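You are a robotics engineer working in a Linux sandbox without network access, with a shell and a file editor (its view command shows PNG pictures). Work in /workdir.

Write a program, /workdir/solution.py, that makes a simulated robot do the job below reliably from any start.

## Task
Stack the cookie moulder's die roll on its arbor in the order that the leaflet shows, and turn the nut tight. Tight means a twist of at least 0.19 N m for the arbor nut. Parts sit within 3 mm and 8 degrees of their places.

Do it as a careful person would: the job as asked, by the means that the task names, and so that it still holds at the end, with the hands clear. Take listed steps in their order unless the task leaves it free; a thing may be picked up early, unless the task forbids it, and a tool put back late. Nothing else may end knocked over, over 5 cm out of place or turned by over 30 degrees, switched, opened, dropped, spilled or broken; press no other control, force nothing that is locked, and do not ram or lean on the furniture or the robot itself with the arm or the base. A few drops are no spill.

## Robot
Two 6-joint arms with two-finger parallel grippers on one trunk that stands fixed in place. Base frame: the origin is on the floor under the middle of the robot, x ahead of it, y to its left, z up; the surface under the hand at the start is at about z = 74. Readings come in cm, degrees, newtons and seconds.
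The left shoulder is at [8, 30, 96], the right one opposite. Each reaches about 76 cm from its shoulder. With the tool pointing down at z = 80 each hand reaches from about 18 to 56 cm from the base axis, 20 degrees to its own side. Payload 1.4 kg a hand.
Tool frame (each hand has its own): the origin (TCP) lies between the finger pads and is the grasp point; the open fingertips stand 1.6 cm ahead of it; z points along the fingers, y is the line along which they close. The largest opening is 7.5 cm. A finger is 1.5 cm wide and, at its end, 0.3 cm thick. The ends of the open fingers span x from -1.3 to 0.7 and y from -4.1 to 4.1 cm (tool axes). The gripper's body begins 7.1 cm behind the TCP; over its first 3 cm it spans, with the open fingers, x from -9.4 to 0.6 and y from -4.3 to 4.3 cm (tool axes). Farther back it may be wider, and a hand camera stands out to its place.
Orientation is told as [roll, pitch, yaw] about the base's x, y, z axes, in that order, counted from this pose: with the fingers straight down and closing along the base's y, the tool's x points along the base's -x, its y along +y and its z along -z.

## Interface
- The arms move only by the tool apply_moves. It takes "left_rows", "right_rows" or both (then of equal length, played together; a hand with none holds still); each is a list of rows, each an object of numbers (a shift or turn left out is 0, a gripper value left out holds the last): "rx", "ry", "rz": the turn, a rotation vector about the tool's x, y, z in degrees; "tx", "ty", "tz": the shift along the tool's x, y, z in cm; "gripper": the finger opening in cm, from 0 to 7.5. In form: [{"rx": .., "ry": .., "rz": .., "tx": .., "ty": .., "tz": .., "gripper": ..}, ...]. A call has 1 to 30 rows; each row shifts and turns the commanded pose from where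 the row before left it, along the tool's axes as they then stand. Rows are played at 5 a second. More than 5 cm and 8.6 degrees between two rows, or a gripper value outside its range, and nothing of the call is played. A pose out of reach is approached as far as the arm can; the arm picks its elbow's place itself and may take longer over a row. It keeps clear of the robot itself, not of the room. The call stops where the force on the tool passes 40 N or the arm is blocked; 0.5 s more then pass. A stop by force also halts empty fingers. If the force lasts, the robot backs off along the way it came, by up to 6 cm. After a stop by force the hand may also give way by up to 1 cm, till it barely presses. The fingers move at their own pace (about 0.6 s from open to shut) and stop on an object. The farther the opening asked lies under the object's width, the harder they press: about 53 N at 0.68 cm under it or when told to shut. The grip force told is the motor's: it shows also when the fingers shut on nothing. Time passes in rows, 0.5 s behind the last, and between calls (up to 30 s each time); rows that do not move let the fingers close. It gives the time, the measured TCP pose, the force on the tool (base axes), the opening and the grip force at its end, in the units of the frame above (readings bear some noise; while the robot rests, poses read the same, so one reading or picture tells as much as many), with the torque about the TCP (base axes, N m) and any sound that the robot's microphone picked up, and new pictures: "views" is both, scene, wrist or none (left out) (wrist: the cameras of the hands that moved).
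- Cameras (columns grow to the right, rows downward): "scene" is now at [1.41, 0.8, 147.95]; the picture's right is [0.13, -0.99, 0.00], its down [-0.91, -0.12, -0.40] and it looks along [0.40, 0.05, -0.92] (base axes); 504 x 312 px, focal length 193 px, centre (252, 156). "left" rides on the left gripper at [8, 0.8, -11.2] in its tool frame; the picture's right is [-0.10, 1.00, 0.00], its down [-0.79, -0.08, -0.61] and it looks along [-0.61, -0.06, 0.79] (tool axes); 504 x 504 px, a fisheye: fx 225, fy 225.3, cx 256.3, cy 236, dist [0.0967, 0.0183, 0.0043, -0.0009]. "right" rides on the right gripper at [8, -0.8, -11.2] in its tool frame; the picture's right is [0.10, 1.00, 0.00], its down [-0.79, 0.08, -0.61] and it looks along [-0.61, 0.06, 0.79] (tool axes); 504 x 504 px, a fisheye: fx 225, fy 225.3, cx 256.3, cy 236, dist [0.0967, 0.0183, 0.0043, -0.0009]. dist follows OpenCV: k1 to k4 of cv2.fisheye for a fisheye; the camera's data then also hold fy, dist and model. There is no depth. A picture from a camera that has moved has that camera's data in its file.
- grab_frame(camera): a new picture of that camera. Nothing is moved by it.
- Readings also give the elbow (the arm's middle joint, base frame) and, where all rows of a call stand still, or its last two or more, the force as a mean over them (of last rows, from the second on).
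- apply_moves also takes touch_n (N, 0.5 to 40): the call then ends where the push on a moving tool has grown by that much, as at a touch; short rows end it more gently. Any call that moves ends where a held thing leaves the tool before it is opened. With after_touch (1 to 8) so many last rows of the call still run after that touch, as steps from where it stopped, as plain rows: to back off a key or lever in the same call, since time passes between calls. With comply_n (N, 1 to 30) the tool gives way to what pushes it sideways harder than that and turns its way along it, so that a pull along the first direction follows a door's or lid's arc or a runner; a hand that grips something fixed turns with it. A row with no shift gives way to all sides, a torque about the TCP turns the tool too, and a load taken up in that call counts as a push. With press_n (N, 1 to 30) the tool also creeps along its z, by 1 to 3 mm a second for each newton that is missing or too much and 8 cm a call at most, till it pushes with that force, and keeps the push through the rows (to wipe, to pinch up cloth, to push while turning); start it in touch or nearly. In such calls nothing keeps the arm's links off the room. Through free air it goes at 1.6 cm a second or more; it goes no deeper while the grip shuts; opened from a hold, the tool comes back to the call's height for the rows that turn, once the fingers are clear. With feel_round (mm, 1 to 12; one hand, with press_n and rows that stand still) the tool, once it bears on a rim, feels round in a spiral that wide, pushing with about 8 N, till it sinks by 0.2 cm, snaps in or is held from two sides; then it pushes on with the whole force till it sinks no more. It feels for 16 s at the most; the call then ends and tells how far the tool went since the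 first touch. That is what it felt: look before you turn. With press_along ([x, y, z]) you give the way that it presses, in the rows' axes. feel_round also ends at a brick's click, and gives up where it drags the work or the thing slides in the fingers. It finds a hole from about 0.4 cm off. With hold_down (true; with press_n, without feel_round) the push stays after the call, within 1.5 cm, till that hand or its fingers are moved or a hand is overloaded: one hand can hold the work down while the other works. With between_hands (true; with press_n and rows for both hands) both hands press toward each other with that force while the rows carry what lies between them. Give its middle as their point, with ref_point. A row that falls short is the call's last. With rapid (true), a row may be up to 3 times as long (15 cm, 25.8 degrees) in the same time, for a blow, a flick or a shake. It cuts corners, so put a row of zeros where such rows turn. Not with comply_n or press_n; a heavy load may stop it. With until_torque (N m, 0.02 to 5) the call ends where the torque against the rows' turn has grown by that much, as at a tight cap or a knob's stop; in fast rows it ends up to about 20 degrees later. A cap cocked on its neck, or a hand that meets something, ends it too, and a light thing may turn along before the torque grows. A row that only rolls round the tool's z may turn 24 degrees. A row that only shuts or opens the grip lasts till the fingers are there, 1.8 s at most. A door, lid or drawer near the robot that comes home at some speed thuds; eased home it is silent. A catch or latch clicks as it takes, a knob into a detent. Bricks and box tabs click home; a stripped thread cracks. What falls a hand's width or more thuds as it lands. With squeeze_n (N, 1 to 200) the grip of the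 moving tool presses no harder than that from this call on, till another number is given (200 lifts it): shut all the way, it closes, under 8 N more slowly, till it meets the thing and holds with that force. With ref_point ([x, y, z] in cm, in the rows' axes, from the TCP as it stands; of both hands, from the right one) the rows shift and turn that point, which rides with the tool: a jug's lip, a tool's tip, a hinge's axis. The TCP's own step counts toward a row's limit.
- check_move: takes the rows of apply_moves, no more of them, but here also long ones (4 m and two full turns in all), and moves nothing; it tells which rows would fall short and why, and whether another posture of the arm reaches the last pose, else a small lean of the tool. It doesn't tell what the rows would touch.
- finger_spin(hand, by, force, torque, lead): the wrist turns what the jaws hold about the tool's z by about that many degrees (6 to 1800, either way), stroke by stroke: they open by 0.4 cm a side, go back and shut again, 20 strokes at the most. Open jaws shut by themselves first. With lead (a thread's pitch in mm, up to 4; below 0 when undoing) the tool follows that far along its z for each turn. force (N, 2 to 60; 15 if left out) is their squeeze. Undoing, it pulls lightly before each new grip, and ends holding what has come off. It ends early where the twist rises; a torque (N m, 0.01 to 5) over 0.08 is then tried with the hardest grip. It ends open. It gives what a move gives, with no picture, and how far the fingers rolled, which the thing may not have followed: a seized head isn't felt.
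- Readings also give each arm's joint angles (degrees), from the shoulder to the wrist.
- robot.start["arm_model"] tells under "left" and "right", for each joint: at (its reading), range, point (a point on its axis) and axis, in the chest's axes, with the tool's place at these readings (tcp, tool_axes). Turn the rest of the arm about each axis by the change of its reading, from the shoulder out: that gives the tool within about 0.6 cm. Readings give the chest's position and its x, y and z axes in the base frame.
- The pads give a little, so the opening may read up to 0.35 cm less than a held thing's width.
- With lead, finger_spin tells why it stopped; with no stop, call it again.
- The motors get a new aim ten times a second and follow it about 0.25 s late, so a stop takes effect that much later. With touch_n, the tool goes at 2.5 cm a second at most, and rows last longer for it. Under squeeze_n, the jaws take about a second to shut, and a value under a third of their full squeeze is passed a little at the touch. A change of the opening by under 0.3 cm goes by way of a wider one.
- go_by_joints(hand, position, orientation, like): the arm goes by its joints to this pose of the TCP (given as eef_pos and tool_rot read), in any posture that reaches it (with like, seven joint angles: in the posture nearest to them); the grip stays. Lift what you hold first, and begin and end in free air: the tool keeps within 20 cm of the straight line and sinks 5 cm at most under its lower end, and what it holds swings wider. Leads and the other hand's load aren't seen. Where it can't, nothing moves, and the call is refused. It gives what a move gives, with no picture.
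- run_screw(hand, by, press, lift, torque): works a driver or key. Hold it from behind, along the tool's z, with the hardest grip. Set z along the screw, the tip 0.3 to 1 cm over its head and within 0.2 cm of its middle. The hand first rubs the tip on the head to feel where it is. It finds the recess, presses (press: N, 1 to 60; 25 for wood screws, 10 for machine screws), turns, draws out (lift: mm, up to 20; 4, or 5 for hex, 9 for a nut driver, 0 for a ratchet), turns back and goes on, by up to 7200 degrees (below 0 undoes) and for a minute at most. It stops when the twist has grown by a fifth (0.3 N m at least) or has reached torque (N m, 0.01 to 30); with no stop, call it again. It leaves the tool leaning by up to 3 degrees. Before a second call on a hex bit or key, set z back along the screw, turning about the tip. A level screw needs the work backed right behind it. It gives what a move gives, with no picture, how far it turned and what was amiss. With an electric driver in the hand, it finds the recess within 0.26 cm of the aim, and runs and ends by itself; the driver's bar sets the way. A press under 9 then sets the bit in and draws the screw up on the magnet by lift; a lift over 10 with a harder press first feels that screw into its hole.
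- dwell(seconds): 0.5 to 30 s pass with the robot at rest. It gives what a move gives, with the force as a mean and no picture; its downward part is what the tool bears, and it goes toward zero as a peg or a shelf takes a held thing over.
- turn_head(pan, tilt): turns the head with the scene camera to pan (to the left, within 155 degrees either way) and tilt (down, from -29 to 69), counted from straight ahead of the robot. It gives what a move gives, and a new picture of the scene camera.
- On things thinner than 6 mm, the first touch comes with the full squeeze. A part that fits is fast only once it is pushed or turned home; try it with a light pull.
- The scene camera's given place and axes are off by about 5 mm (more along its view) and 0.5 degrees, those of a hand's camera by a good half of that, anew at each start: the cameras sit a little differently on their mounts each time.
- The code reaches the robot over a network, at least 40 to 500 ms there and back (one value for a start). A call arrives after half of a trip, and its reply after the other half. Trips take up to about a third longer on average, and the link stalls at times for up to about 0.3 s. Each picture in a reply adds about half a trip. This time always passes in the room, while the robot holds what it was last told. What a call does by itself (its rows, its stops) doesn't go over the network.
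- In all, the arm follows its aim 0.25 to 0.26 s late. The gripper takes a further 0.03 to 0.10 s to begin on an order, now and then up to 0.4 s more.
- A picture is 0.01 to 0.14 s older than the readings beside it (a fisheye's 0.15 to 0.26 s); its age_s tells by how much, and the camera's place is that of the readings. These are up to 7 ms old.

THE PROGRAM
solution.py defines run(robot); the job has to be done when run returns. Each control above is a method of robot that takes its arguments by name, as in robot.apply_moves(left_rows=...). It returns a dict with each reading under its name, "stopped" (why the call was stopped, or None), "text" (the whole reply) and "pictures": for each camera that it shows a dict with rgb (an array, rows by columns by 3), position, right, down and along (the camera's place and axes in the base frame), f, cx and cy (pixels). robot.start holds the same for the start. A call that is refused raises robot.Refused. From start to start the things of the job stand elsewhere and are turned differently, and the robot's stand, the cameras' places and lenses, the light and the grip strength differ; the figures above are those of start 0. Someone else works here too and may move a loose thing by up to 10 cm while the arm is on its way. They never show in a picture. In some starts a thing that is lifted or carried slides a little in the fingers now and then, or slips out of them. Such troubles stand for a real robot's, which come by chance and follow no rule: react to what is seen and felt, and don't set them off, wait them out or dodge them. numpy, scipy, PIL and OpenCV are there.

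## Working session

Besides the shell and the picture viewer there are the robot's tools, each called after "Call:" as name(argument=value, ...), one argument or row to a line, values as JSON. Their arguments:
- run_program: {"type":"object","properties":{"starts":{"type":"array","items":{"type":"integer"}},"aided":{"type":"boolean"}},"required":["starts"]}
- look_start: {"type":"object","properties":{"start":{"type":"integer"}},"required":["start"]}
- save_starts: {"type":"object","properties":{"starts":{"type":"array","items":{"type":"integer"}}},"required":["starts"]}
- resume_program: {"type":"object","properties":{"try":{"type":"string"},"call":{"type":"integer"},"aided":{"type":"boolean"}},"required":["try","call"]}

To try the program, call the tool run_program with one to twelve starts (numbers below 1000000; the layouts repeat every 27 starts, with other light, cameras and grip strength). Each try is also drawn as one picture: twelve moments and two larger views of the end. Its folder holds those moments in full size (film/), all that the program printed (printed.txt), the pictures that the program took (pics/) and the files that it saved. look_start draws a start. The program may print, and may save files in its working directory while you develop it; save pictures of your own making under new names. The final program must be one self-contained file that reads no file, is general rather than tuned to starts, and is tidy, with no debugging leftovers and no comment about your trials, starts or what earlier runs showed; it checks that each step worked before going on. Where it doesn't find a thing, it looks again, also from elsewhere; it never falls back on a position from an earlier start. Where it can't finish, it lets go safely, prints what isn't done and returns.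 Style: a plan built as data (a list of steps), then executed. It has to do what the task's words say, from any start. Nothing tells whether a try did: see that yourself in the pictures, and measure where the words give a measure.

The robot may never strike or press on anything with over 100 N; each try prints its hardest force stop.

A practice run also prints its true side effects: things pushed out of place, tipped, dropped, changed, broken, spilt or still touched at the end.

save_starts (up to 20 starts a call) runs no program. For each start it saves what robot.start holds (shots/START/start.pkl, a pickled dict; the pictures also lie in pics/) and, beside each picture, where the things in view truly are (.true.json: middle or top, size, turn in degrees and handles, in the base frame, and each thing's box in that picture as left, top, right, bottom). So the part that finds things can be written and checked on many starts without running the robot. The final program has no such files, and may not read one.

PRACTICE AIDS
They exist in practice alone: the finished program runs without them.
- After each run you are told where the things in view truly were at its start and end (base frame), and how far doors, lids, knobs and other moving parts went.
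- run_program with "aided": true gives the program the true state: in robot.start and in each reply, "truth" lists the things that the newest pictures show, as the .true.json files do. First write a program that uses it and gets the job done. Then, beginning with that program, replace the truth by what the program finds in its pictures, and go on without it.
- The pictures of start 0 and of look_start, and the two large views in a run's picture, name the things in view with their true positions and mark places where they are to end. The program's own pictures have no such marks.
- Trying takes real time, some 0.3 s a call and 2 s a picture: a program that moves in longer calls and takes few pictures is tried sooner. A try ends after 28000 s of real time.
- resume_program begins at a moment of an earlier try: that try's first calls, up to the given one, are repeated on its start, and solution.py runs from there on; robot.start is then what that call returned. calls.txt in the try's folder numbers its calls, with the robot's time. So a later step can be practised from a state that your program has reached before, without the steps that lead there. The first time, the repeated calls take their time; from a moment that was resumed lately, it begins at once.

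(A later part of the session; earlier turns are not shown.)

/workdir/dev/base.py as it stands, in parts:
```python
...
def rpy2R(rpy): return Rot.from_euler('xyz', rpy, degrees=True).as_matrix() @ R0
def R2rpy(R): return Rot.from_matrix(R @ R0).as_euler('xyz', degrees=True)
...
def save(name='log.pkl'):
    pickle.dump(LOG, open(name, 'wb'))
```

Call:
run_program(
  starts=[0],
  aided=true,
)

```text
start 0: the program ran to its end; ended at 22 s after 24 calls; force stops 0; side effects: none; picture: runs/004_start0/film.png
truly, at the start (base frame, cm): drive gear middle [38.3, -2.3, 74.8], turned -16.0 degrees; spacer middle [34.6, -32.6, 74.6], turned 158.0 degrees; blue die ring middle [31.3, 9.9, 75.5], turned -172.0 degrees; spacer middle [32.6, -13.4, 74.6], turned -168.0 degrees; white die ring middle [43.3, 12.1, 75.5], turned 67.0 degrees; spacer middle [46.1, 2.3, 74.6], turned -102.0 degrees; green die ring middle [54.1, 7.7, 75.5], turned 57.0 degrees; end collar middle [27.5, -4.9, 74.7], turned -168.0 degrees; arbor nut middle [56.8, -15.3, 75.0], turned -145.0 degrees; cocoa cookie middle [38.6, 28.2, 75.8], turned -169.0 degrees; jam cookie middle [38.5, 35.2, 75.8], turned 31.0 degrees; cocoa cookie middle [45.2, 28.3, 75.8], turned 31.0 degrees; cocoa cookie middle [31.9, 28.1, 75.8], turned -147.0 degrees; jam cookie middle [45.2, 35.4, 75.8], turned -73.0 degrees; cookie board middle [45.0, 28.2, 74.5], turned -90.0 degrees; cocoa cookie middle [31.9, 35.1, 75.8], turned 87.0 degrees
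truly, at the end (base frame, cm): drive gear middle [38.3, -2.3, 74.8], turned -16.0 degrees; spacer middle [34.6, -32.6, 74.6], turned 158.0 degrees; blue die ring middle [31.3, 9.9, 75.5], turned -172.0 degrees; spacer middle [32.6, -13.4, 74.6], turned -168.0 degrees; white die ring middle [43.3, 12.1, 75.5], turned 67.0 degrees; spacer middle [46.1, 2.3, 74.6], turned -102.0 degrees; green die ring middle [54.1, 7.7, 75.5], turned 57.0 degrees; end collar middle [27.5, -4.9, 74.7], turned -168.0 degrees; arbor nut middle [56.8, -15.3, 75.0], turned -145.0 degrees; cocoa cookie middle [38.6, 28.2, 75.8], turned -169.0 degrees; jam cookie middle [38.5, 35.2, 75.8], turned 31.0 degrees; cocoa cookie middle [45.2, 28.3, 75.8], turned 31.0 degrees; cocoa cookie middle [31.9, 28.1, 75.8], turned -147.0 degrees; jam cookie middle [45.2, 35.4, 75.8], turned -73.0 degrees; cookie board middle [45.0, 28.2, 74.5], turned -90.0 degrees; cocoa cookie middle [31.9, 35.1, 75.8], turned 87.0 degrees
_grip_width: 7.51
right_finger_force: 0.1
right_joint angles: [-26.0, 5.7, 0.0, 150.3, -23.3, 31.0, -48.3]
right_elbow: [10.19, -32.0, 122.3]
chest position: [-0.0, 0.0, 96.0]
chest axes: [[1.0, 0.0, 0.0], [0.0, 1.0, 0.0], [0.0, 0.0, 1.0]]
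head pan, tilt: [-9.9, 45.1]
{'stopped': None, 'text': 'every row is in reach', 'every row is in reach': '', 'truth': [{'name': 'drive gear', 'centre': [38.3, -2.3, 74.8], 'size': [5.7, 5.8, 1.6], 'yaw': -16.0, 'tilt': 0, 'foot_top_z': [74.0, 75.6]}, {'name': 'spacer', 'centre': [34.6, -32.6, 74.6], 'size': [4.2, 4.2, 1.2], 'yaw': 158.0, 'tilt': 0, 'foot_top_z': [74.0, 75.2]}, {'name': 'blue die ring', 'centre': [31.3, 9.9, 75.5], 'size': [5.5, 5.6, 3.0], 'yaw': -172.0, 'tilt': 0, 'foot_top_z': [74.0, 77.0]}, {'name': 'spacer', 'centre': [32.6, -13.4, 74.6], 'size': [4.2, 4.2, 1.2], 'yaw': -168.0, 'tilt': 0, 'foot_top_z': [74.0, 75.2]}, {'name': 'white die ring', 'centre': [43.3, 12.1, 75.5], 'size': [5.5, 5.6, 3.0], 'yaw': 67.0, 'tilt': 0, 'foot_top_z': [74.0, 77.0]}, {'name': 'spacer', 'centre': [46.1, 2.3, 74.6], 'size': [4.2, 4.2, 1.2], 'yaw': -102.0, 'tilt': 0, 'foot_top_z': [74.0, 75.2]}, {'name': 'green die ring', 'centre': [54.1, 7.7, 75.5], 'size': [5.5, 5.6, 3.0], 'yaw': 57.0, 'tilt': 0, 'foot_top_z': [74.0, 77.0]}, {'name': 'end collar', 'centre': [27.5, -4.9, 74.7], 'size': [5.0, 5.0, 1.4], 'yaw': -168.0, 'tilt': 0, 'foot_top_z': [74.0, 75.4]}, {'name': 'arbor nut', 'centre': [56.8, -15.3, 75.0], 'size': [3.4, 3.4, 2.0], 'yaw': -145.0, 'tilt': 0, 'foot_top_z': [74.0, 76.0]}, {'name': 'cocoa cookie', 'centre': [38.6, 28.2, 75.8], 'size': [4.6, 4.6, 1.7], 'yaw': -169.0, 'tilt': 0, 'foot_top_z': [75.0, 76.7]}, {'name': 'jam cookie', 'centre': [38.5, 35.2, 75.8], 'size': [4.6, 4.6, 1.7], 'yaw': 31.0, 'tilt': 0, 'foot_top_z': [75.0, 76.7]}, {'name': 'cocoa cookie', 'centre': [45.2, 28.3, 75.8], 'size': [4.6, 4.6, 1.7], 'yaw': 31.0, 'tilt': 0, 'foot_top_z': [75.0, 76.7]}, {'name': 'cocoa cookie', 'centre': [31.9, 28.1, 75.8], 'size': [4.6, 4.6, 1.7], 'yaw': -147.0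, 'tilt': 0, 'foot_top_z': [75.0, 76.7]}, {'name': 'jam cookie', 'centre': [45.2, 35.4, 75.8], 'size': [4.6, 4.6, 1.7], 'yaw': -73.0, 'tilt': 0, 'foot_top_z': [75.0, 76.7]}, {'name': 'cookie board', 'centre': [45.0, 28.2, 74.5], 'size': [21.5, 33.5, 1.0], 'yaw': -90.0, 'tilt': 0, 'foot_top_z': [74.0, 75.0]}, {'name': 'cocoa cookie', 'centre': [31.9, 35.1, 75.8], 'size': [4.6, 4.6, 1.7], 'yaw': 87.0, 'tilt': 0, 'foot_top_z': [75.0, 76.7]}], 'pictures': {}}
```

```bash
cd /workdir; ls -R runs/004_start0 | head -80; cat runs/004_start0/calls.txt; grep -v "^left\|^chest\|^right_" runs/004_start0/printed.txt | cut -c1-300 | head -60
```

```text
runs/004_start0:
calls.txt
film
film.png
log.pkl
pics
printed.txt
solution.py

runs/004_start0/film:
00_0s.png
01_0s.png
02_5s.png
03_5s.png
04_11s.png
05_11s.png
06_16s.png
07_16s.png
08_22s.png
09_22s.png
10_22s.png
11_22s.png

runs/004_start0/pics:
000_left.json
000_left.png
000_right.json
000_right.png
000_scene.json
000_scene.png
004_right.json
004_right.png
007_right.json
007_right.png
009_right.json
009_right.png
011_right.json
011_right.png
014_right.json
014_right.png
016_right.json
016_right.png
018_right.json
018_right.png
021_right.json
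021_right.png
023_right.json
023_right.png
025_right.json
025_right.png
026_scene.json
026_scene.png
1 1.5 s apply_moves
2 2.4 s apply_moves
3 3.5 s apply_moves
4 3.8 s grab_frame
5 5.0 s apply_moves
6 5.2 s grab_frame
7 6.6 s apply_moves
8 6.8 s grab_frame
9 8.9 s apply_moves
10 9.1 s grab_frame
11 11.0 s apply_moves
12 11.2 s grab_frame
13 12.7 s apply_moves
14 12.9 s grab_frame
15 14.6 s apply_moves
16 14.8 s grab_frame
17 16.4 s apply_moves
18 16.7 s grab_frame
19 18.5 s apply_moves
20 18.8 s grab_frame
21 20.2 s apply_moves
22 20.4 s grab_frame
23 22.0 s turn_head
24 22.4 s check_move
go right cmd [ 39.5 -30.  100. ] [0. 0. 0.] err [ 0.11  0.03 -0.38] [0.6 0.5 0.1] F [-3.0, 0.4, -3.0] J [-0.2, 25.3, 0.0, 69.9, 85.3, 89.4, -0.3] t 1.5 None
t: 1.5
right joints allow a turn about the tool's z of: [120.0, -120.0]
head pan, tilt: [7.6, 66.2]
go right cmd [ 39.5 -30.  100. ] [0. 0. 0.] err [ 0.16  0.04 -0.37] [0.6 0.4 0.1] F [-1.2, 0.4, -1.7] J [-0.2, 25.3, 0.0, 69.9, 85.2, 89.4, -0.3] t 2.4 None
go right cmd [ 42 -17 102] [0. 0. 0.] err [-1.71 -8.66 -1.27] [ 0.7 -0.9  0.4] F [-7.8, -0.2, -5.1] J [6.2, 26.6, 0.0, 65.2, 87.2, 89.4, 5.8] t 3.5 None
taken
dict_keys(['stopped', 'text', 'taken', 'truth', 'pictures'])
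go right cmd [ 45 -15  99] [0. 0. 0.] err [-2.16 -8.77 -1.14] [0.6 0.4 0.3] F [-7.0, -1.4, -3.3] J [8.4, 34.4, 0.0, 60.0, 85.9, 89.4, 8.1] t 5.0 None
go right cmd [ 45 -15  99] [ 0. 15.  0.] err [-1.78 -8.78 -1.41] [  0.5 -13.7  -0.2] F [-6.4, -0.2, -2.1] J [8.2, 36.6, 0.0, 57.3, 87.3, 89.3, 8.3] t 6.6 None
go right cmd [ 45 -15 101] [  0. -25.   0.] err [-2.17 -8.67 -2.  ] [  0.5 -12.1   0.2] F [3.6, 1.0, 2.7] J [11.5, -1.5, 0.0, 108.8, 36.1, 96.4, 9.3] t 8.9 None
go right cmd [ 50 -15 104] [  0. -60.   0.] err [-2.97 -8.59 -1.16] [  0.7 -12.1   0.2] F [3.3, 0.8, 1.1] J [13.2, -12.9, 0.0, 133.5, -12.2, 102.0, 4.6] t 11.0 None
go right cmd [ 53 -22 104] [  0. -75.   0.] err [-3.11 -8.58  0.44] [  0.5 -13.2  -0.7] F [1.9, 1.2, 1.5] J [-0.9, -8.5, 0.0, 141.9, -41.6, 89.7, 0.6] t 12.7 None
go right cmd [ 50 -30 100] [  0. -75.   0.] err [-2.06 -8.54 -0.25] [  0.5 -13.1  -0.7] F [0.6, 0.9, 2.8] J [-18.3, -1.8, 0.0, 149.2, -55.5, 72.4, -0.1] t 14.6 None
go right cmd [ 52 -30  90] [  0. -75.   0.] err [-0.32 -8.54  0.15] [  0.8 -12.3  -0. ] F [-4.0, 0.5, 3.9] J [-16.4, 27.9, 0.0, 145.4, -80.5, 73.5, 0.0] t 16.4 None
go right cmd [ 40 -30  92] [ -0. -60.  30.] err [-0.26 -8.51 -3.17] [  0.4 -12.1  -0.6] F [1.7, 1.6, -3.6] J [-35.0, 3.3, 0.0, 151.4, -28.3, 33.6, -37.4] t 18.5 None
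go right cmd [ 40 -24  90] [  0. -60.  45.] err [ 0.16 -8.69 -2.57] [ -0.1 -13.1  -0.7] F [-0.4, 2.2, -1.6] J [-26.1, 5.7, 0.0, 150.3, -23.4, 31.0, -48.2] t 20.2 None
t: 22.0
head pan, tilt: [-9.9, 45.1]
{'stopped': None, 'text': 'every row is in reach', 'every row is in reach': '', 'truth': [{'name': 'drive gear', 'centre': [38.3, -2.3, 74.8], 'size': [5.7, 5.8, 1.6], 'yaw': -16.0, 'tilt': 0, 'foot_top_z': [74.0, 75.6]}, {'name': 'spacer', 'centre': [34.6, -32.6, 74.6], 'size': [4.2, 4.2, 1.2], 'ya
```

View /workdir/runs/004_start0/film.png

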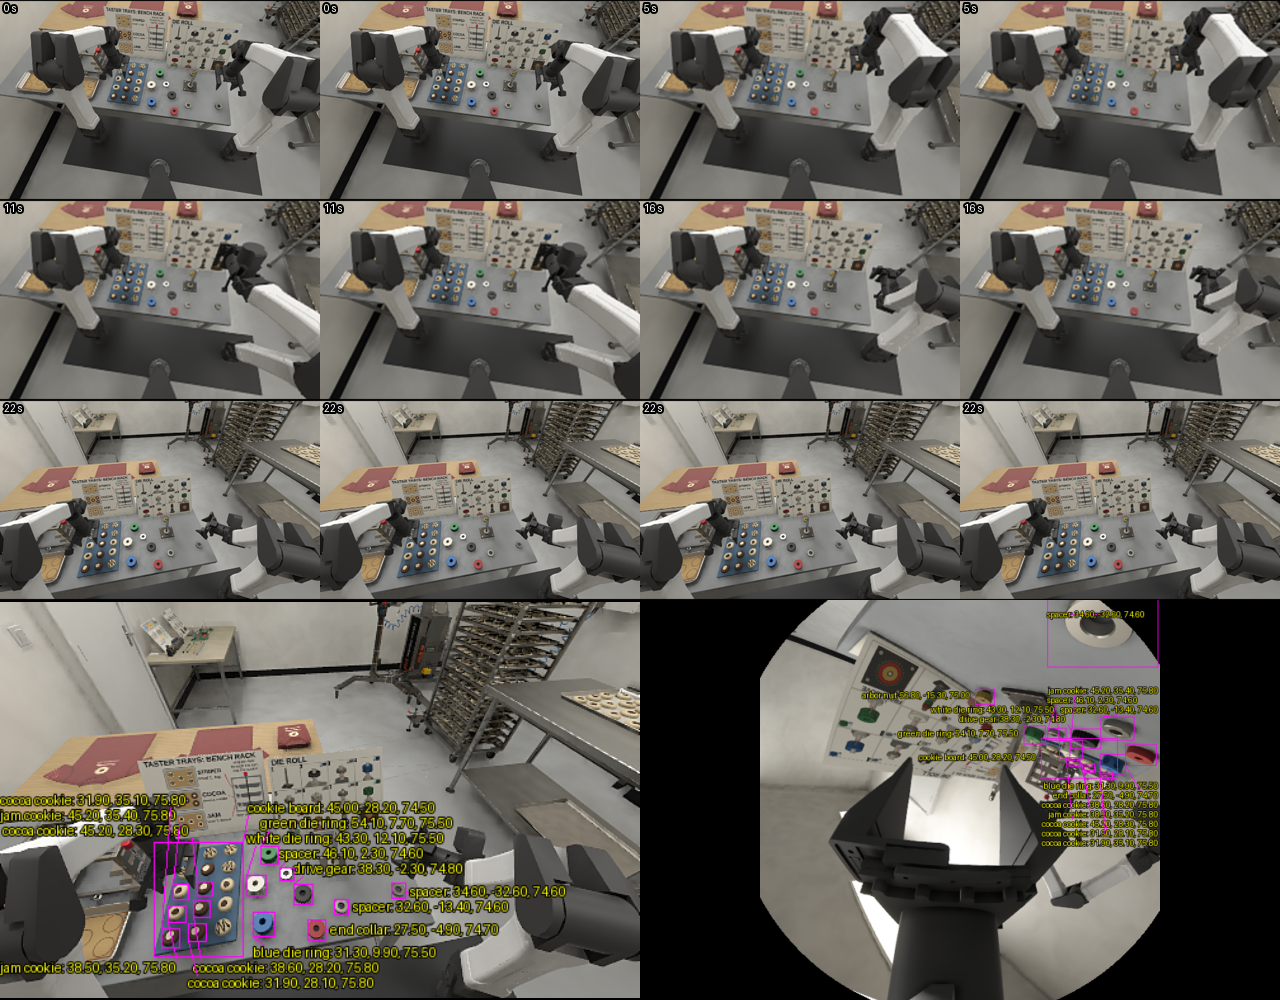

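```bash
cd /workdir; cat > dev/sheet.py <<'EOF'
import sys
from PIL import Image, ImageDraw
def sheet(files,out,cols=3,scale=1.0,crop=None,rot=False):
    ims=[]
    for f in files:
        im=Image.open(f).convert('RGB')
        if crop: im=im.crop(crop)
        if rot: im=im.rotate(180)
        im=im.resize((int(im.width*scale),int(im.height*scale)),Image.BICUBIC)
        ImageDraw.Draw(im).text((3,3),f.split('/')[-1],fill=(255,255,0))
        ims.append(im)
    w=max(i.width for i in ims);h=max(i.height for i in ims)
    cols=min(cols,len(ims))
    W=Image.new('RGB',(w*cols,h*((len(ims)+cols-1)//cols)))
    for j,im in enumerate(ims): W.paste(im,((j%cols)*w,(j//cols)*h))
    W.save(out)
if __name__=='__main__':
    import argparse
    a=argparse.ArgumentParser(); a.add_argument('files',nargs='+'); a.add_argument('-o',default='v/a.png'); a.add_argument('-c',type=int,default=3); a.add_argument('-s',type=float,default=1); a.add_argument('--crop'); a.add_argument('-r',action='store_true')
    a=a.parse_args()
    sheet(a.files,a.o,a.c,a.s,tuple(map(int,a.crop.split(','))) if a.crop else None,a.r)
EOF
python3 dev/sheet.py runs/004_start0/pics/0{07,11,14,16,18,21}_right.png -r; grep -n "" runs/004_start0/printed.txt | sed -n 1,24p | cut -c1-200; python3 -c "
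import pickle
L=pickle.load(open('runs/004_start0/log.pkl','rb'))
print(L[2][1]['text']); print({k:v for k,v in L[2][1].items() if k not in('truth','text')})"
```

```text
1:go right cmd [ 39.5 -30.  100. ] [0. 0. 0.] err [ 0.11  0.03 -0.38] [0.6 0.5 0.1] F [-3.0, 0.4, -3.0] J [-0.2, 25.3, 0.0, 69.9, 85.3, 89.4, -0.3] t 1.5 None
2:t: 1.5
3:left_eef_pos: [39.15, 30.02, 89.16]
4:left_tool_rot: [0.8, 1.2, -0.8]
5:left_contact_force: [-0.4, 0.0, -0.2]
6:left_ft_torque: [0.02, 0.02, -0.01]
7:left_grip_width: 7.51
8:left_finger_force: 0.0
9:left_joint angles: [0.4, 26.3, 0.0, 92.6, 62.3, 90.8, -0.4]
10:left_elbow: [19.7, 29.9, 119.7]
11:right_eef_pos: [39.61, -29.97, 99.62]
12:right_tool_rot: [0.6, 0.5, 0.1]
13:right_contact_force: [-3.0, 0.4, -3.0]
14:right_ft_torque: [0.02, -0.07, 0.01]
15:right_grip_width: 7.51
16:right_finger_force: 0.2
17:right_joint angles: [-0.2, 25.3, 0.0, 69.9, 85.3, 89.4, -0.3]
18:right_elbow: [19.28, -29.99, 119.9]
19:right joints allow a turn about the tool's z of: [120.0, -120.0]
20:chest position: [-0.0, 0.0, 96.0]
21:chest axes: [[1.0, 0.0, 0.0], [0.0, 1.0, 0.0], [0.0, 0.0, 1.0]]
22:head pan, tilt: [7.6, 66.2]
23:go right cmd [ 39.5 -30.  100. ] [0. 0. 0.] err [ 0.16  0.04 -0.37] [0.6 0.4 0.1] F [-1.2, 0.4, -1.7] J [-0.2, 25.3, 0.0, 69.9, 85.2, 89.4, -0.3] t 2.4 None
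24:go right cmd [ 42 -17 102] [0. 0. 0.] err [-1.71 -8.66 -1.27] [ 0.7 -0.9  0.4] F [-7.8, -0.2, -5.1] J [6.2, 26.6, 0.0, 65.2, 87.2, 89.4, 5.8] t 3.5 None
t: 3.5
left_eef_pos: [39.14, 30.05, 89.16]
left_tool_rot: [0.8, 1.2, -0.7]
left_contact_force: [0.6, -0.4, -0.2]
left_ft_torque: [0.02, -0.03, 0.03]
left_grip_width: 7.51
left_finger_force: 0.0
left_joint angles: [0.3, 26.3, 0.0, 92.7, 62.3, 90.8, -0.4]
left_elbow: [19.7, 29.9, 119.7]
right_eef_pos: [40.29, -25.66, 100.73]
right_tool_rot: [0.7, -0.9, 0.4]
right_contact_force: [-7.8, -0.2, -5.1]
right_ft_torque: [0.04, -0.1, 0.09]
right_grip_width: 7.51
right_finger_force: 0.1
right_joint angles: [6.2, 26.6, 0.0, 65.2, 87.2, 89.4, 5.8]
right_elbow: [19.79, -28.5, 119.59]
right hand out of reach, approached as far as the arm can: row 2 (row 2: joint 4 at its end (1 is at the shoulder); short by 0.9 cm and 0.0 degrees)
right joints allow a turn about the tool's z of: [110.0, -130.0]
chest position: [-0.0, 0.0, 96.0]
chest axes: [[1.0, 0.0, 0.0], [0.0, 1.0, 0.0], [0.0, 0.0, 1.0]]
head pan, tilt: [7.6, 66.2]
{'stopped': None, 't': 3.5, 'left_eef_pos': [39.14, 30.05, 89.16], 'left_tool_rot': [0.8, 1.2, -0.7], 'left_contact_force': [0.6, -0.4, -0.2], 'left_ft_torque': [0.02, -0.03, 0.03], 'left_grip_width': 7.51, 'left_finger_force': 0.0, 'left_joint angles': [0.3, 26.3, 0.0, 92.7, 62.3, 90.8, -0.4], 'left_elbow': [19.7, 29.9, 119.7], 'right_eef_pos': [40.29, -25.66, 100.73], 'right_tool_rot': [0.7, -0.9, 0.4], 'right_contact_force': [-7.8, -0.2, -5.1], 'right_ft_torque': [0.04, -0.1, 0.09], 'right_grip_width': 7.51, 'right_finger_force': 0.1, 'right_joint angles': [6.2, 26.6, 0.0, 65.2, 87.2, 89.4, 5.8], 'right_elbow': [19.79, -28.5, 119.59], 'right hand out of reach, approached as far as the arm can': 'row 2 (row 2: joint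 4 at its end (1 is at the shoulder); short by 0.9 cm and 0.0 degrees)', "right joints allow a turn about the tool's z of": [110.0, -130.0], 'chest position': [-0.0, 0.0, 96.0], 'chest axes': [[1.0, 0.0, 0.0], [0.0, 1.0, 0.0], [0.0, 0.0, 1.0]], 'head pan, tilt': [7.6, 66.2], 'pictures': {}}
```

View /workdir/v/a.png

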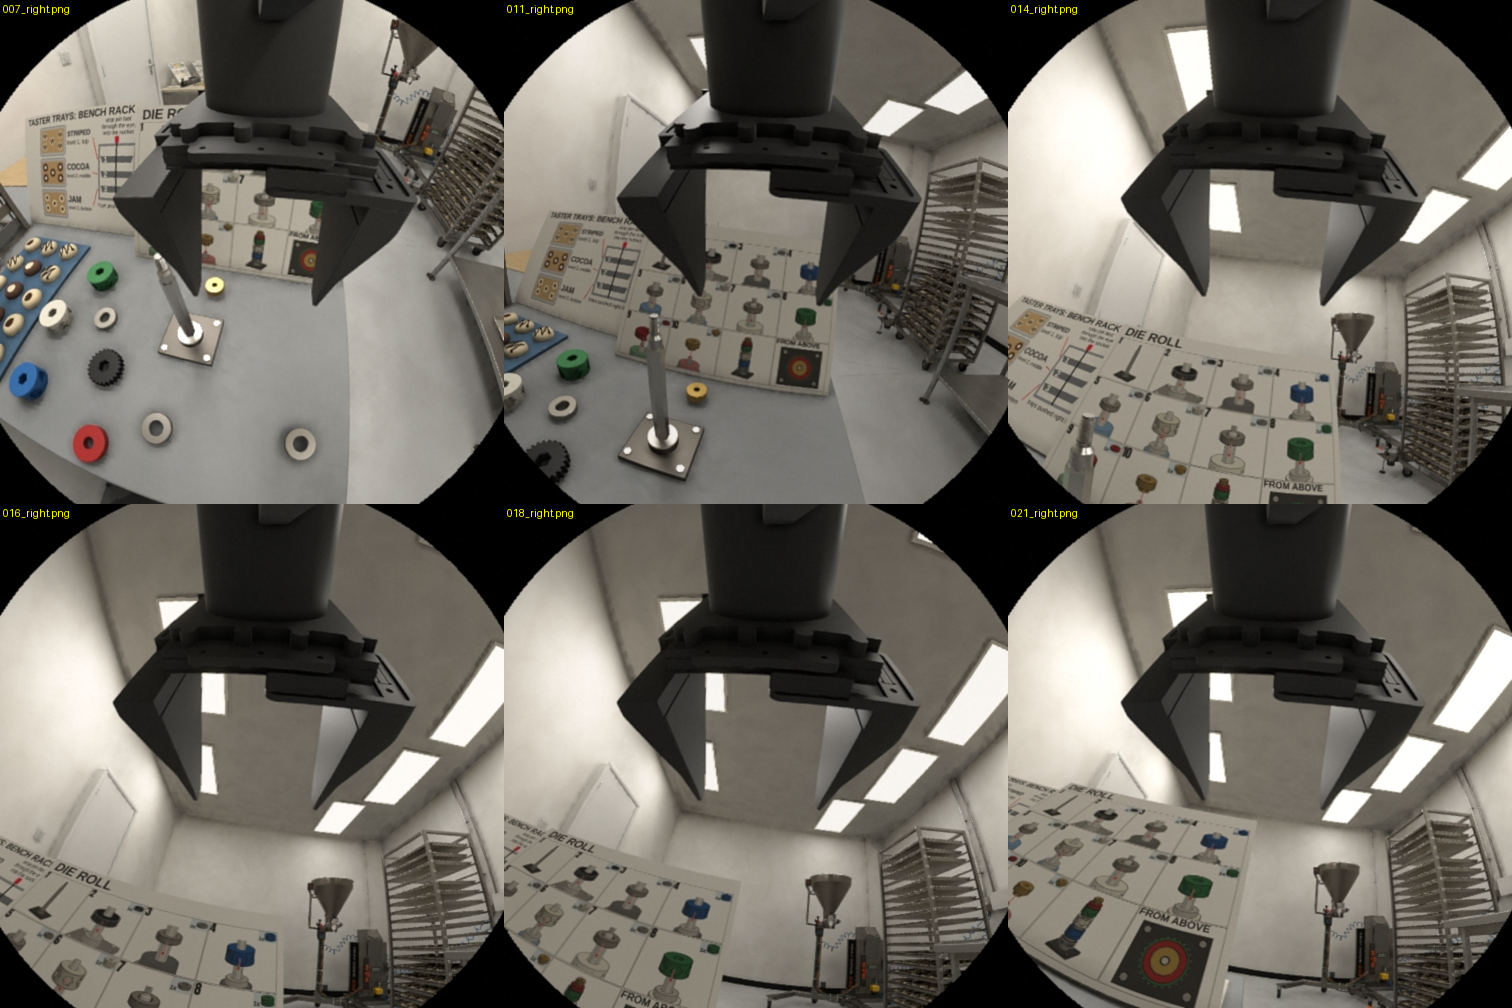

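```bash
cd /workdir; python3 - <<'EOF'
from PIL import Image
P='runs/004_start0/pics/'
def c(f,box,s):
    im=Image.open(P+f).rotate(180).crop(box); return im.resize((im.width*s,im.height*s),Image.BICUBIC)
W=Image.new('RGB',(1600,1000))
W.paste(c('011_right.png',(100,300,230,490),5),(0,0))
W.paste(c('021_right.png',(0,290,270,504),3),(660,0))
W.paste(c('014_right.png',(50,400,120,504),3),(660,650))
W.paste(c('023_right.png',(60,200,340,480),1),(900,650))
W.paste(c('025_right.png',(60,200,340,480),1),(1200,650))
W.save('v/a.png')
EOF
```

```text
(no output)
```

View /workdir/v/a.png

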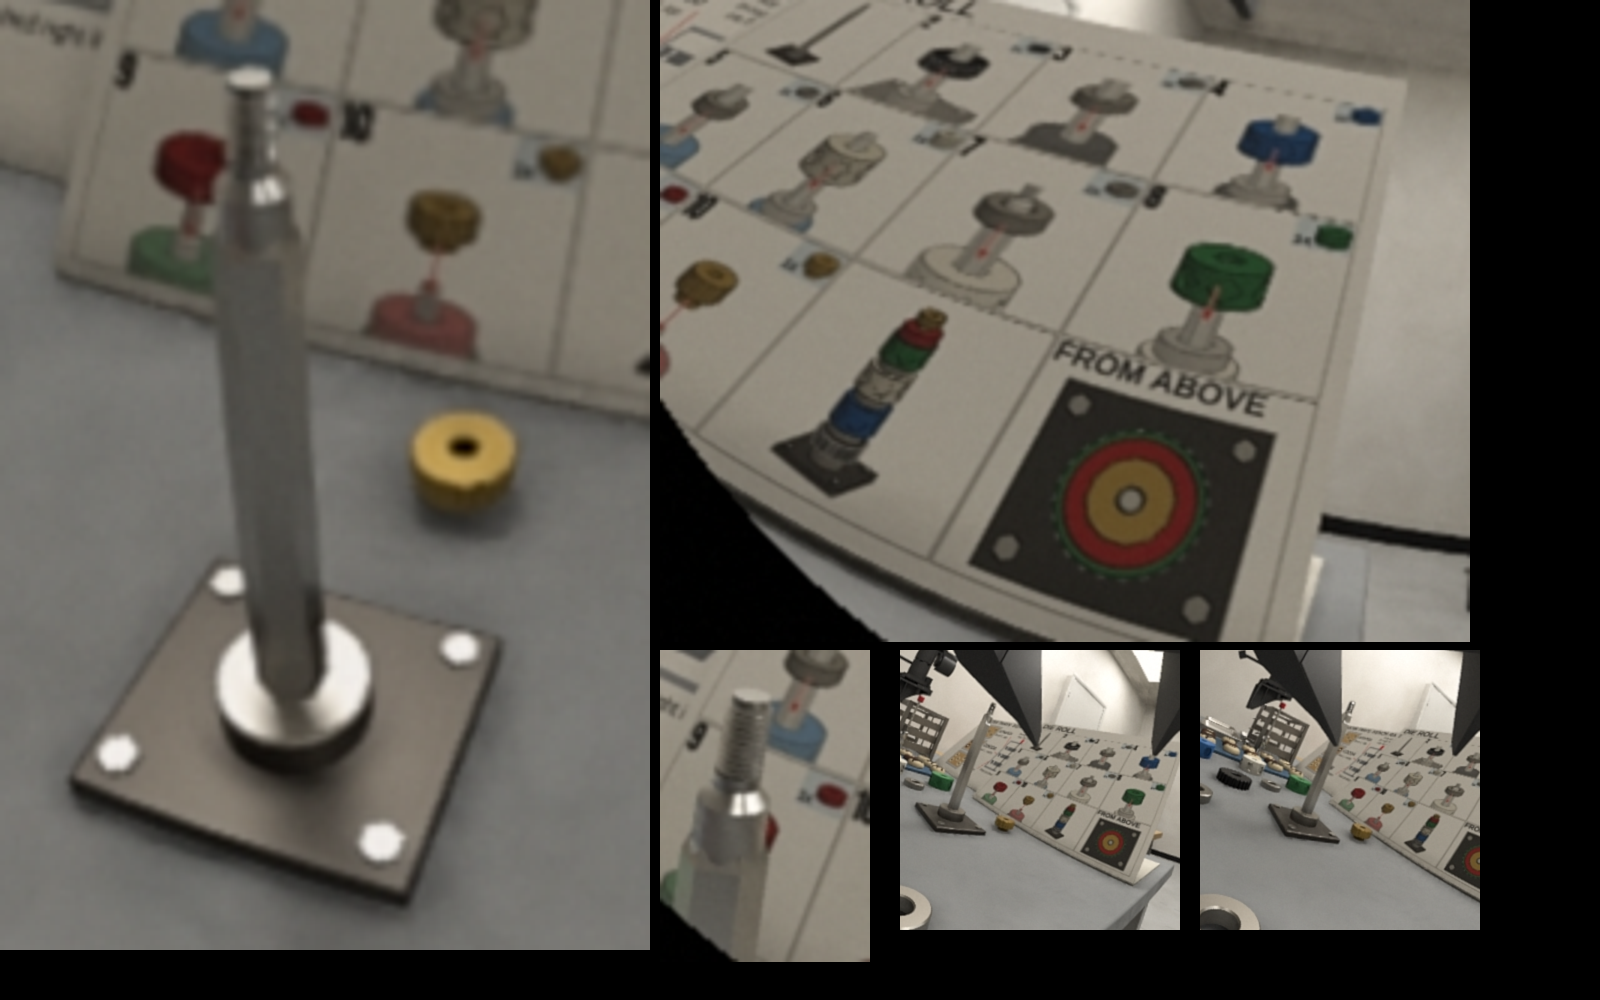

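```bash
cd /workdir; cat > dev/kin0.py <<'EOF'
import pickle, numpy as np
from scipy.spatial.transform import Rotation as Rot
import sys; sys.path.insert(0,'dev')
from base import *
def fk(m,q):
    R=np.array(m['tool_axes']).T; p=np.array(m['tcp'],float)
    for i in [6,5,4,3,1,0]:
        a=np.array(m['axis'][i]); a=a/np.linalg.norm(a); c=np.array(m['point'][i])
        D=Rot.from_rotvec(a*(q[i]-m['at'][i]),degrees=True).as_matrix()
        p=c+D@(p-c); R=D@R
    return p+[0,0,96],R
if __name__=='__main__':
    s=pickle.load(open('shots/0/start.pkl','rb'))
    L=pickle.load(open('runs/004_start0/log.pkl','rb'))
    m=s['arm_model']['right']
    for tag,r,c in L:
        if 'right_eef_pos' in r:
            p,R=fk(m,r['right_joint angles'])
            print(np.round(p-r['right_eef_pos'],2), np.round(R2rpy(R)-r['right_tool_rot'],2))
    for i in [0,5,20,26]:
        s=pickle.load(open(f'shots/{i}/start.pkl','rb'))
        for h in ['left','right']:
            m=s['arm_model'][h]
            p,R=fk(m,[0,0,0,90,90,90,0]); print(i,h,p.round(2),R2rpy(R).round(2))
        for h in ['left','right']:
            pic=s['pictures'][h]; p=np.array(s[h+'_eef_pos']); R=rpy2R(s[h+'_tool_rot'])
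            print('  cam',h,(R.T@(pic['position']-p)).round(2),(R.T@pic['right']).round(3),(R.T@pic['down']).round(3),(R.T@pic['along']).round(3),pic['f'],pic['cx'],pic['cy'],pic['dist'])
EOF
python3 dev/kin0.py
```

```text
[ 0.   -0.    0.01] [ 0.  0. -0.]
[-0.01 -0.01 -0.  ] [ 0.  0. -0.]
[-0.02  0.    0.01] [-0.   -0.03 -0.  ]
[-0.04  0.    0.03] [-0.05 -0.01 -0.  ]
[ 0.   -0.01  0.  ] [ 0.02 -0.01 -0.  ]
[-0.04 -0.02 -0.03] [-0.03  0.03 -0.01]
[-0.02  0.01 -0.08] [-0.13  0.1   0.2 ]
[0.01 0.02 0.03] [ 0.08  0.   -0.09]
[ 0.01 -0.05  0.04] [-1.3  -0.12  1.2 ]
[ 0.04  0.   -0.  ] [ 0.44  0.   -0.44]
[-0.02  0.   -0.06] [ 0.28  0.01 -0.32]
[ 0.02 -0.06  0.02] [-0.22  0.01  0.16]
[ 0.03 -0.01  0.03] [-0.18  0.05  0.25]
0 left [ 28.1   30.   104.37] [0. 0. 0.]
0 right [ 28.1  -30.   104.37] [ 0.  0. -0.]
  cam left [  7.96   0.82 -11.16] [-0.098  0.995 -0.002] [-0.787 -0.078 -0.612] [-0.609 -0.059  0.791] 225.0 256.3 236.0 [ 0.0967  0.0183  0.0043 -0.0009]
  cam right [  8.11  -0.7  -11.07] [ 0.097  0.995 -0.001] [-0.787  0.076 -0.612] [-0.609  0.061  0.791] 225.0 256.3 236.0 [ 0.0967  0.0183  0.0043 -0.0009]
5 left [ 28.1   30.01 104.37] [-0. -0. -0.]
5 right [ 28.1  -30.   104.37] [ 0.   -0.    0.01]
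  cam left [  8.01   0.83 -11.16] [-0.097  0.995 -0.   ] [-0.786 -0.077 -0.613] [-0.61  -0.059  0.79 ] 225.0 256.3 236.0 [ 0.0967  0.0183  0.0043 -0.0009]
  cam right [  8.09  -0.78 -11.04] [ 0.098  0.995 -0.001] [-0.786  0.077 -0.613] [-0.61   0.061  0.79 ] 225.0 256.3 236.0 [ 0.0967  0.0183  0.0043 -0.0009]
20 left [ 28.1   30.   104.37] [-0.    0.01 -0.  ]
20 right [ 28.1  -30.   104.37] [ 0.   -0.01  0.  ]
  cam left [  8.05   0.77 -11.21] [-0.099  0.995 -0.002] [-0.787 -0.079 -0.612] [-0.609 -0.059  0.791] 225.0 256.3 236.0 [ 0.0967  0.0183  0.0043 -0.0009]
  cam right [  7.9   -0.83 -11.05] [ 0.096  0.995 -0.002] [-0.786  0.075 -0.613] [-0.61  0.06  0.79] 225.0 256.3 236.0 [ 0.0967  0.0183  0.0043 -0.0009]
26 left [ 28.09  30.   104.37] [ 0.   -0.    0.01]
26 right [ 28.1  -30.   104.37] [-0.  0.  0.]
  cam left [  7.96   0.75 -11.22] [-0.097  0.995  0.   ] [-0.788 -0.077 -0.611] [-0.608 -0.06   0.792] 225.0 256.3 236.0 [ 0.0967  0.0183  0.0043 -0.0009]
  cam right [  8.02  -0.7  -11.05] [ 0.099  0.995 -0.001] [-0.788  0.077 -0.611] [-0.608  0.061  0.791] 225.0 256.3 236.0 [ 0.0967  0.0183  0.0043 -0.0009]
```

```bash
cd /workdir; cat > dev/kin.py <<'EOF'
import numpy as np, math
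from scipy.spatial.transform import Rotation as Rot
R0 = np.diag([-1., 1., -1.])
SIDE={'left':1,'right':-1}
LIM=np.array([[-148,173],[-88,118],[2,175],[-88,88],[2,178],[-118,118]],float)
def ik(h,p,R):
    s=SIDE[h]
    W=np.asarray(p,float)+R@np.array([-4.4,0,-16.63])-np.array([6,30*s,96])
    a=math.atan2(W[1],W[0]); c,sn=math.cos(a),math.sin(a)
    B=np.array([[c,sn,0],[-sn,c,0],[0,0,1]])
    W=B@W; Q=B@R; z=Q[:,2]
    pitch=math.atan2(-z[0],-z[2]); roll=math.asin(np.clip(z[1],-1,1))
    d=np.array([-math.sin(pitch),-math.cos(pitch)])
    u,w=np.array([W[0]-2,W[2]])-7.4*d
    L1,L2=26.4,math.hypot(24.5,6); r=math.hypot(u,w)
    k=(r*r-L1*L1-L2*L2)/(2*L1*L2)
    if abs(k)>1: return None
    e=math.acos(k)
    q2=math.atan2(u,w)-math.atan2(L2*math.sin(e),L1+L2*math.cos(e))
    q3=e+math.atan2(6,24.5)
    q4=pitch+math.pi-q2-q3
    x0=np.array([-math.cos(pitch),0,math.sin(pitch)])
    y0=np.cross(z,x0)
    q6=math.atan2(Q[:,0]@y0,Q[:,0]@x0)
    return np.degrees([-s*a,q2,q3,q4,math.pi/2+s*roll,-s*q6])
def margin(h,p,R):
    q=ik(h,p,R)
    if q is None: return -99
    return min((q-LIM[:,0]).min(),(LIM[:,1]-q).min(), q[2]-13.8-8)
EOF
python3 - <<'EOF'
import sys; sys.path.insert(0,'dev')
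from kin import *
from base import rpy2R
import pickle
L=pickle.load(open('runs/004_start0/log.pkl','rb'))
for tag,r,c in L[::3]:
    if 'right_eef_pos' in r:
        for h in ['right','left']: print(ik(h,r[h+'_eef_pos'],rpy2R(r[h+'_tool_rot'])).round(1), r[h+'_joint angles'])
print('max radius from J1 axis; rows z, cols tilt')
for yaw in [0,45,90,115]:
  print('yaw',yaw)
  for z in [75.5,80,85,90,93,95,97,100,103]:
    out=[]
    for t in [-10,0,5,10,15,20,25,30,40,50,60]:
        R=Rot.from_euler('y',-t,degrees=True).as_matrix()@rpy2R([0,0,yaw])
        ok=[r for r in np.arange(5,80,0.5) if margin('right',[6+r,-30,z],R)>1]
        out.append(f'{ok[0]:4.0f}-{ok[-1]:4.1f}' if ok else '    -    ')
    print(z,*out)
EOF
```

```text
[-0.2 25.3 70.  85.3 89.4 -0.3] [-0.2, 25.3, 0.0, 69.9, 85.3, 89.4, -0.3]
[ 0.4 26.3 92.6 62.3 90.8 -0.4] [0.4, 26.3, 0.0, 92.6, 62.3, 90.8, -0.4]
[ 8.2 36.6 57.3 87.3 89.3  8.3] [8.2, 36.6, 0.0, 57.3, 87.3, 89.3, 8.3]
[ 0.4 26.3 92.6 62.3 90.8 -0.4] [0.4, 26.3, 0.0, 92.6, 62.3, 90.8, -0.4]
[ -1.   -8.5 142.  -41.7  89.6   0.6] [-0.9, -8.5, 0.0, 141.9, -41.6, 89.7, 0.6]
[ 0.4 26.3 92.6 62.3 90.7 -0.4] [0.4, 26.3, 0.0, 92.6, 62.3, 90.8, -0.4]
[-35.    3.3 151.3 -28.2  33.6 -37.5] [-35.0, 3.3, 0.0, 151.4, -28.3, 33.6, -37.4]
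[ 0.4 26.3 92.6 62.3 90.7 -0.4] [0.4, 26.3, 0.0, 92.6, 62.3, 90.8, -0.4]
max radius from J1 axis; rows z, cols tilt
yaw 0
75.5    5-44.5    6-48.5    8-51.0   10-53.0   12-55.0   14-57.0   17-59.5   19-61.5   23-65.5   26-69.0   32-71.5
80    5-44.0    5-48.0    5-50.0    5-52.5    8-54.5   10-56.5   13-59.0   16-61.0   22-65.0   26-68.5   30-72.0
85    5-42.0    5-47.0    5-49.0    5-51.5    5-53.5    5-55.5    5-58.0    7-60.0   12-64.5   22-68.0   28-71.5
90    5-39.0    5-45.0    5-47.5    5-49.5    5-52.0    5-54.0    5-56.5    5-58.5    9-63.0   14-67.0   18-71.0
93    5-36.0    5-43.0    5-46.0    5-48.5    5-50.5    5-53.0    5-55.0    5-57.5    8-62.0   12-66.5   17-70.0
95    5-33.5    5-41.0    5-44.5    5-47.0    5-49.5    5-52.0    5-54.0    5-56.5    8-61.0   10-65.5   16-69.5
97    7-30.5    6-39.0    6-42.5    5-46.0    5-48.5    5-51.0    5-53.0    5-55.5    8-60.0   10-65.0   14-69.0
100     -       10-34.5    9-39.0    8-43.0    7-46.5    6-49.0    6-51.5    6-54.0    8-58.5   10-63.5   12-68.0
103     -       20-24.0   14-33.5   12-39.0   10-43.0    9-46.5    8-49.5    7-52.0    8-57.0   10-62.0   12-66.5
yaw 45
75.5    5-46.0    7-50.0    9-52.0   11-54.0   13-56.0   16-58.5   18-60.5   20-62.5   24-66.0    5-69.5    8-72.0
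80    5-45.0    5-49.5    5-51.5    6-53.5    8-55.5   12-58.0   14-60.0   18-62.0   22-66.0    5-69.5    8-72.5
85    5-43.5    5-48.5    5-50.5    5-52.5    5-54.5    5-57.0    5-59.0    5-61.0    5-65.5    5-69.0    8-72.5
90    5-40.0    5-46.0    5-49.0    5-51.0    5-53.0    5-55.5    5-57.5    6-60.0    8-64.0   10-68.0   12-71.5
93    5-37.0    5-44.0    5-47.0    5-49.5    5-52.0    5-54.0    6-56.5    7-58.5    9-63.0   11-67.5   13-71.0
95    5-34.5    5-42.5    5-45.5    5-48.5    5-51.0    6-53.0    6-55.5    7-58.0   10-62.5   12-66.5   13-70.5
97    8-31.0    6-40.0    6-44.0    6-47.0    6-50.0    6-52.0    6-54.5    8-57.0   10-61.5   12-66.0   14-70.0
100     -       11-35.5   10-40.5    8-44.5    8-47.5    8-50.5    8-52.5    8-55.0   10-60.0   12-64.5   14-69.0
103     -       22-25.5   15-35.0   12-40.5   11-44.5   10-48.0   10-50.5   10-53.0   10-58.5   12-63.0   14-67.5
yaw 90
75.5    6-49.0   10-53.0   12-55.0   14-57.0   16-59.0   18-61.0   20-63.0   22-65.0    5-68.5    5-71.0    5-73.0
80    5-48.0    5-52.5    6-54.5   10-56.5   12-58.5   15-61.0   18-63.0   21-65.0    5-68.5    5-71.5    5-73.5
85    5-46.0    5-51.5    5-53.5    5-55.5    5-58.0    5-60.0    5-62.0    5-64.0    5-68.0    5-71.5    5-74.0
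90    5-42.5    5-49.0    5-52.0    5-54.0    5-56.5    5-58.5    6-60.5    7-63.0    8-67.0    5-70.5    5-73.5
93    5-39.5    5-47.0    5-50.0    5-53.0    6-55.0    6-57.5    8-59.5    8-62.0   10-66.0   12-70.0   13-73.0
95    8-36.5    6-45.5    6-49.0    6-52.0    7-54.0    8-56.5    8-59.0   10-61.0   11-65.5   12-69.5   14-72.5
97   12-33.0    9-43.0    8-47.0    8-50.5    8-53.0    8-55.5    9-58.0   10-60.0   12-64.5   13-68.5   14-72.0
100     -       14-38.5   12-44.0   11-48.0   10-51.5   10-54.0   10-56.0   10-58.5   12-63.5   14-67.5   15-71.5
103     -       24-28.0   18-38.5   14-44.0   13-48.5   12-52.0   12-54.5   12-57.0   12-61.5   14-66.5   15-70.0
yaw 115
75.5    8-50.5   12-55.0   14-57.0   16-59.0   18-61.0   20-63.0   22-65.0   24-66.5    5-70.0    5-72.5    5-74.0
80    5-49.5    6-54.5    9-56.5   12-58.5   15-60.5   18-62.5   20-64.5   23-66.5    5-70.0    5-72.5    5-74.5
85    5-47.5    5-53.0    5-55.5    5-57.5    5-59.5    5-62.0    5-64.0    5-66.0    5-69.5    5-72.5    5-75.0
90    5-44.0    5-51.0    5-54.0    5-56.0    6-58.5    6-60.5    8-62.5    8-65.0    5-68.5    5-72.0    5-74.5
93    8-41.0    6-49.0    6-52.0    7-55.0    8-57.0    8-59.5    9-61.5   10-64.0   12-68.0   13-71.5    5-74.5
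95   10-38.0    9-47.0    8-51.0    8-54.0    8-56.5    9-58.5   10-61.0   10-63.0   12-67.5   14-71.0   14-74.0
97   15-34.0   11-45.0   10-49.0   10-52.5   10-55.5   10-57.5   10-60.0   12-62.5   13-66.5   14-70.5   15-73.5
100     -       16-40.5   14-46.0   12-50.0   12-53.5   12-56.0   12-58.5   12-61.0   14-65.5   14-69.5   16-73.0
103     -       26-30.0   19-41.0   16-46.5   14-51.0   13-54.0   13-56.5   13-59.0   14-64.0   15-68.0   16-72.0
```

```bash
cd /workdir; cat > dev/cam.py <<'EOF'
import numpy as np, cv2, json, pickle
from PIL import Image
class Cam:
    def __init__(s,pic):
        s.rgb=pic.get('rgb'); s.p=np.array(pic['position'],float)
        R=np.array([pic['right'],pic['down'],pic['along']],float).T
        u,_,v=np.linalg.svd(R); s.R=u@v
        s.f=np.array([pic['f'],pic.get('fy',pic['f'])]); s.c=np.array([pic['cx'],pic['cy']],float)
        s.k=np.array(pic['dist']) if pic.get('model')=='fisheye' else None
    def px(s,P):
        return s.pxc((np.asarray(P,float)-s.p)@s.R)
    def pxc(s,X):
        if s.k is None: return X[...,:2]/X[...,2:]*s.f+s.c
        r=np.hypot(X[...,0],X[...,1]); t=np.arctan2(r,X[...,2]); t2=t*t
        td=t*(1+t2*(s.k[0]+t2*(s.k[1]+t2*(s.k[2]+t2*s.k[3]))))
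        return X[...,:2]*(td/np.maximum(r,1e-9))[...,None]*s.f+s.c
    def rayc(s,uv):
        m=(np.asarray(uv,float)-s.c)/s.f
        if s.k is None: d=np.concatenate([m,np.ones(m.shape[:-1]+(1,))],-1); return d/np.linalg.norm(d,axis=-1,keepdims=True)
        td=np.hypot(m[...,0],m[...,1]); t=td.copy()
        for _ in range(12):
            t2=t*t; t=t-(t*(1+t2*(s.k[0]+t2*(s.k[1]+t2*(s.k[2]+t2*s.k[3]))))-td)/(1+t2*(3*s.k[0]+t2*(5*s.k[1]+t2*(7*s.k[2]+9*t2*s.k[3]))))
        return np.concatenate([m*(np.sin(t)/np.maximum(td,1e-9))[...,None],np.cos(t)[...,None]],-1)
    def ray(s,uv): return s.rayc(uv)@s.R.T
    def hit(s,uv,z):
        d=s.ray(uv); return s.p+d*((z-s.p[2])/d[...,2])[...,None]
    def top(s,x0,x1,y0,y1,z,res):
        X,Y=np.meshgrid(np.arange(x1,x0,-res),np.arange(y1,y0,-res),indexing='ij')
        uv=s.px(np.stack([X,Y,np.full_like(X,z)],-1)).astype(np.float32)
        return cv2.remap(s.rgb,uv[...,0],uv[...,1],cv2.INTER_CUBIC)
def load(path):
    pic=json.load(open(path.replace('.png','.json'))); pic['rgb']=np.array(Image.open(path).convert('RGB')); return Cam(pic)
def truth(i):
    T={}
    for c in ['scene','left','right']:
        for t in json.load(open(f'shots/{i}/pics/000_{c}.true.json'))['things']:
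            T[(t['name'],tuple(t['centre']))]=t
    return list(T.values())
EOF
python3 - <<'EOF'
import sys; sys.path.insert(0,'dev')
from cam import *
res=0.25
tiles=[]
for i in range(27):
    c=load(f'shots/{i}/pics/000_scene.png')
    im=c.top(15,80,-50,45,75,res).copy()
    for x in range(20,80,10):
        cv2.putText(im,str(x),(0,int((80-x)/res)+3),0,0.35,(255,255,0),1)
        for y in range(-40,45,10): cv2.circle(im,(int((45-y)/res),int((80-x)/res)),1,(255,0,255),-1)
    for y in range(-40,45,10): cv2.putText(im,str(y),(int((45-y)/res)-8,255),0,0.35,(255,255,0),1)
    cv2.putText(im,str(i),(350,15),0,0.5,(255,0,0),2)
    tiles.append(im)
tiles.append(tiles[0]*0)
for k,(a,b) in enumerate([(0,16),(16,28)]):
    T=tiles[a:b]
    Image.fromarray(np.vstack([np.hstack(T[j:j+4]) for j in range(0,len(T),4)])).save(f'v/top{k}.png')
EOF
```

```text
(no output)
```

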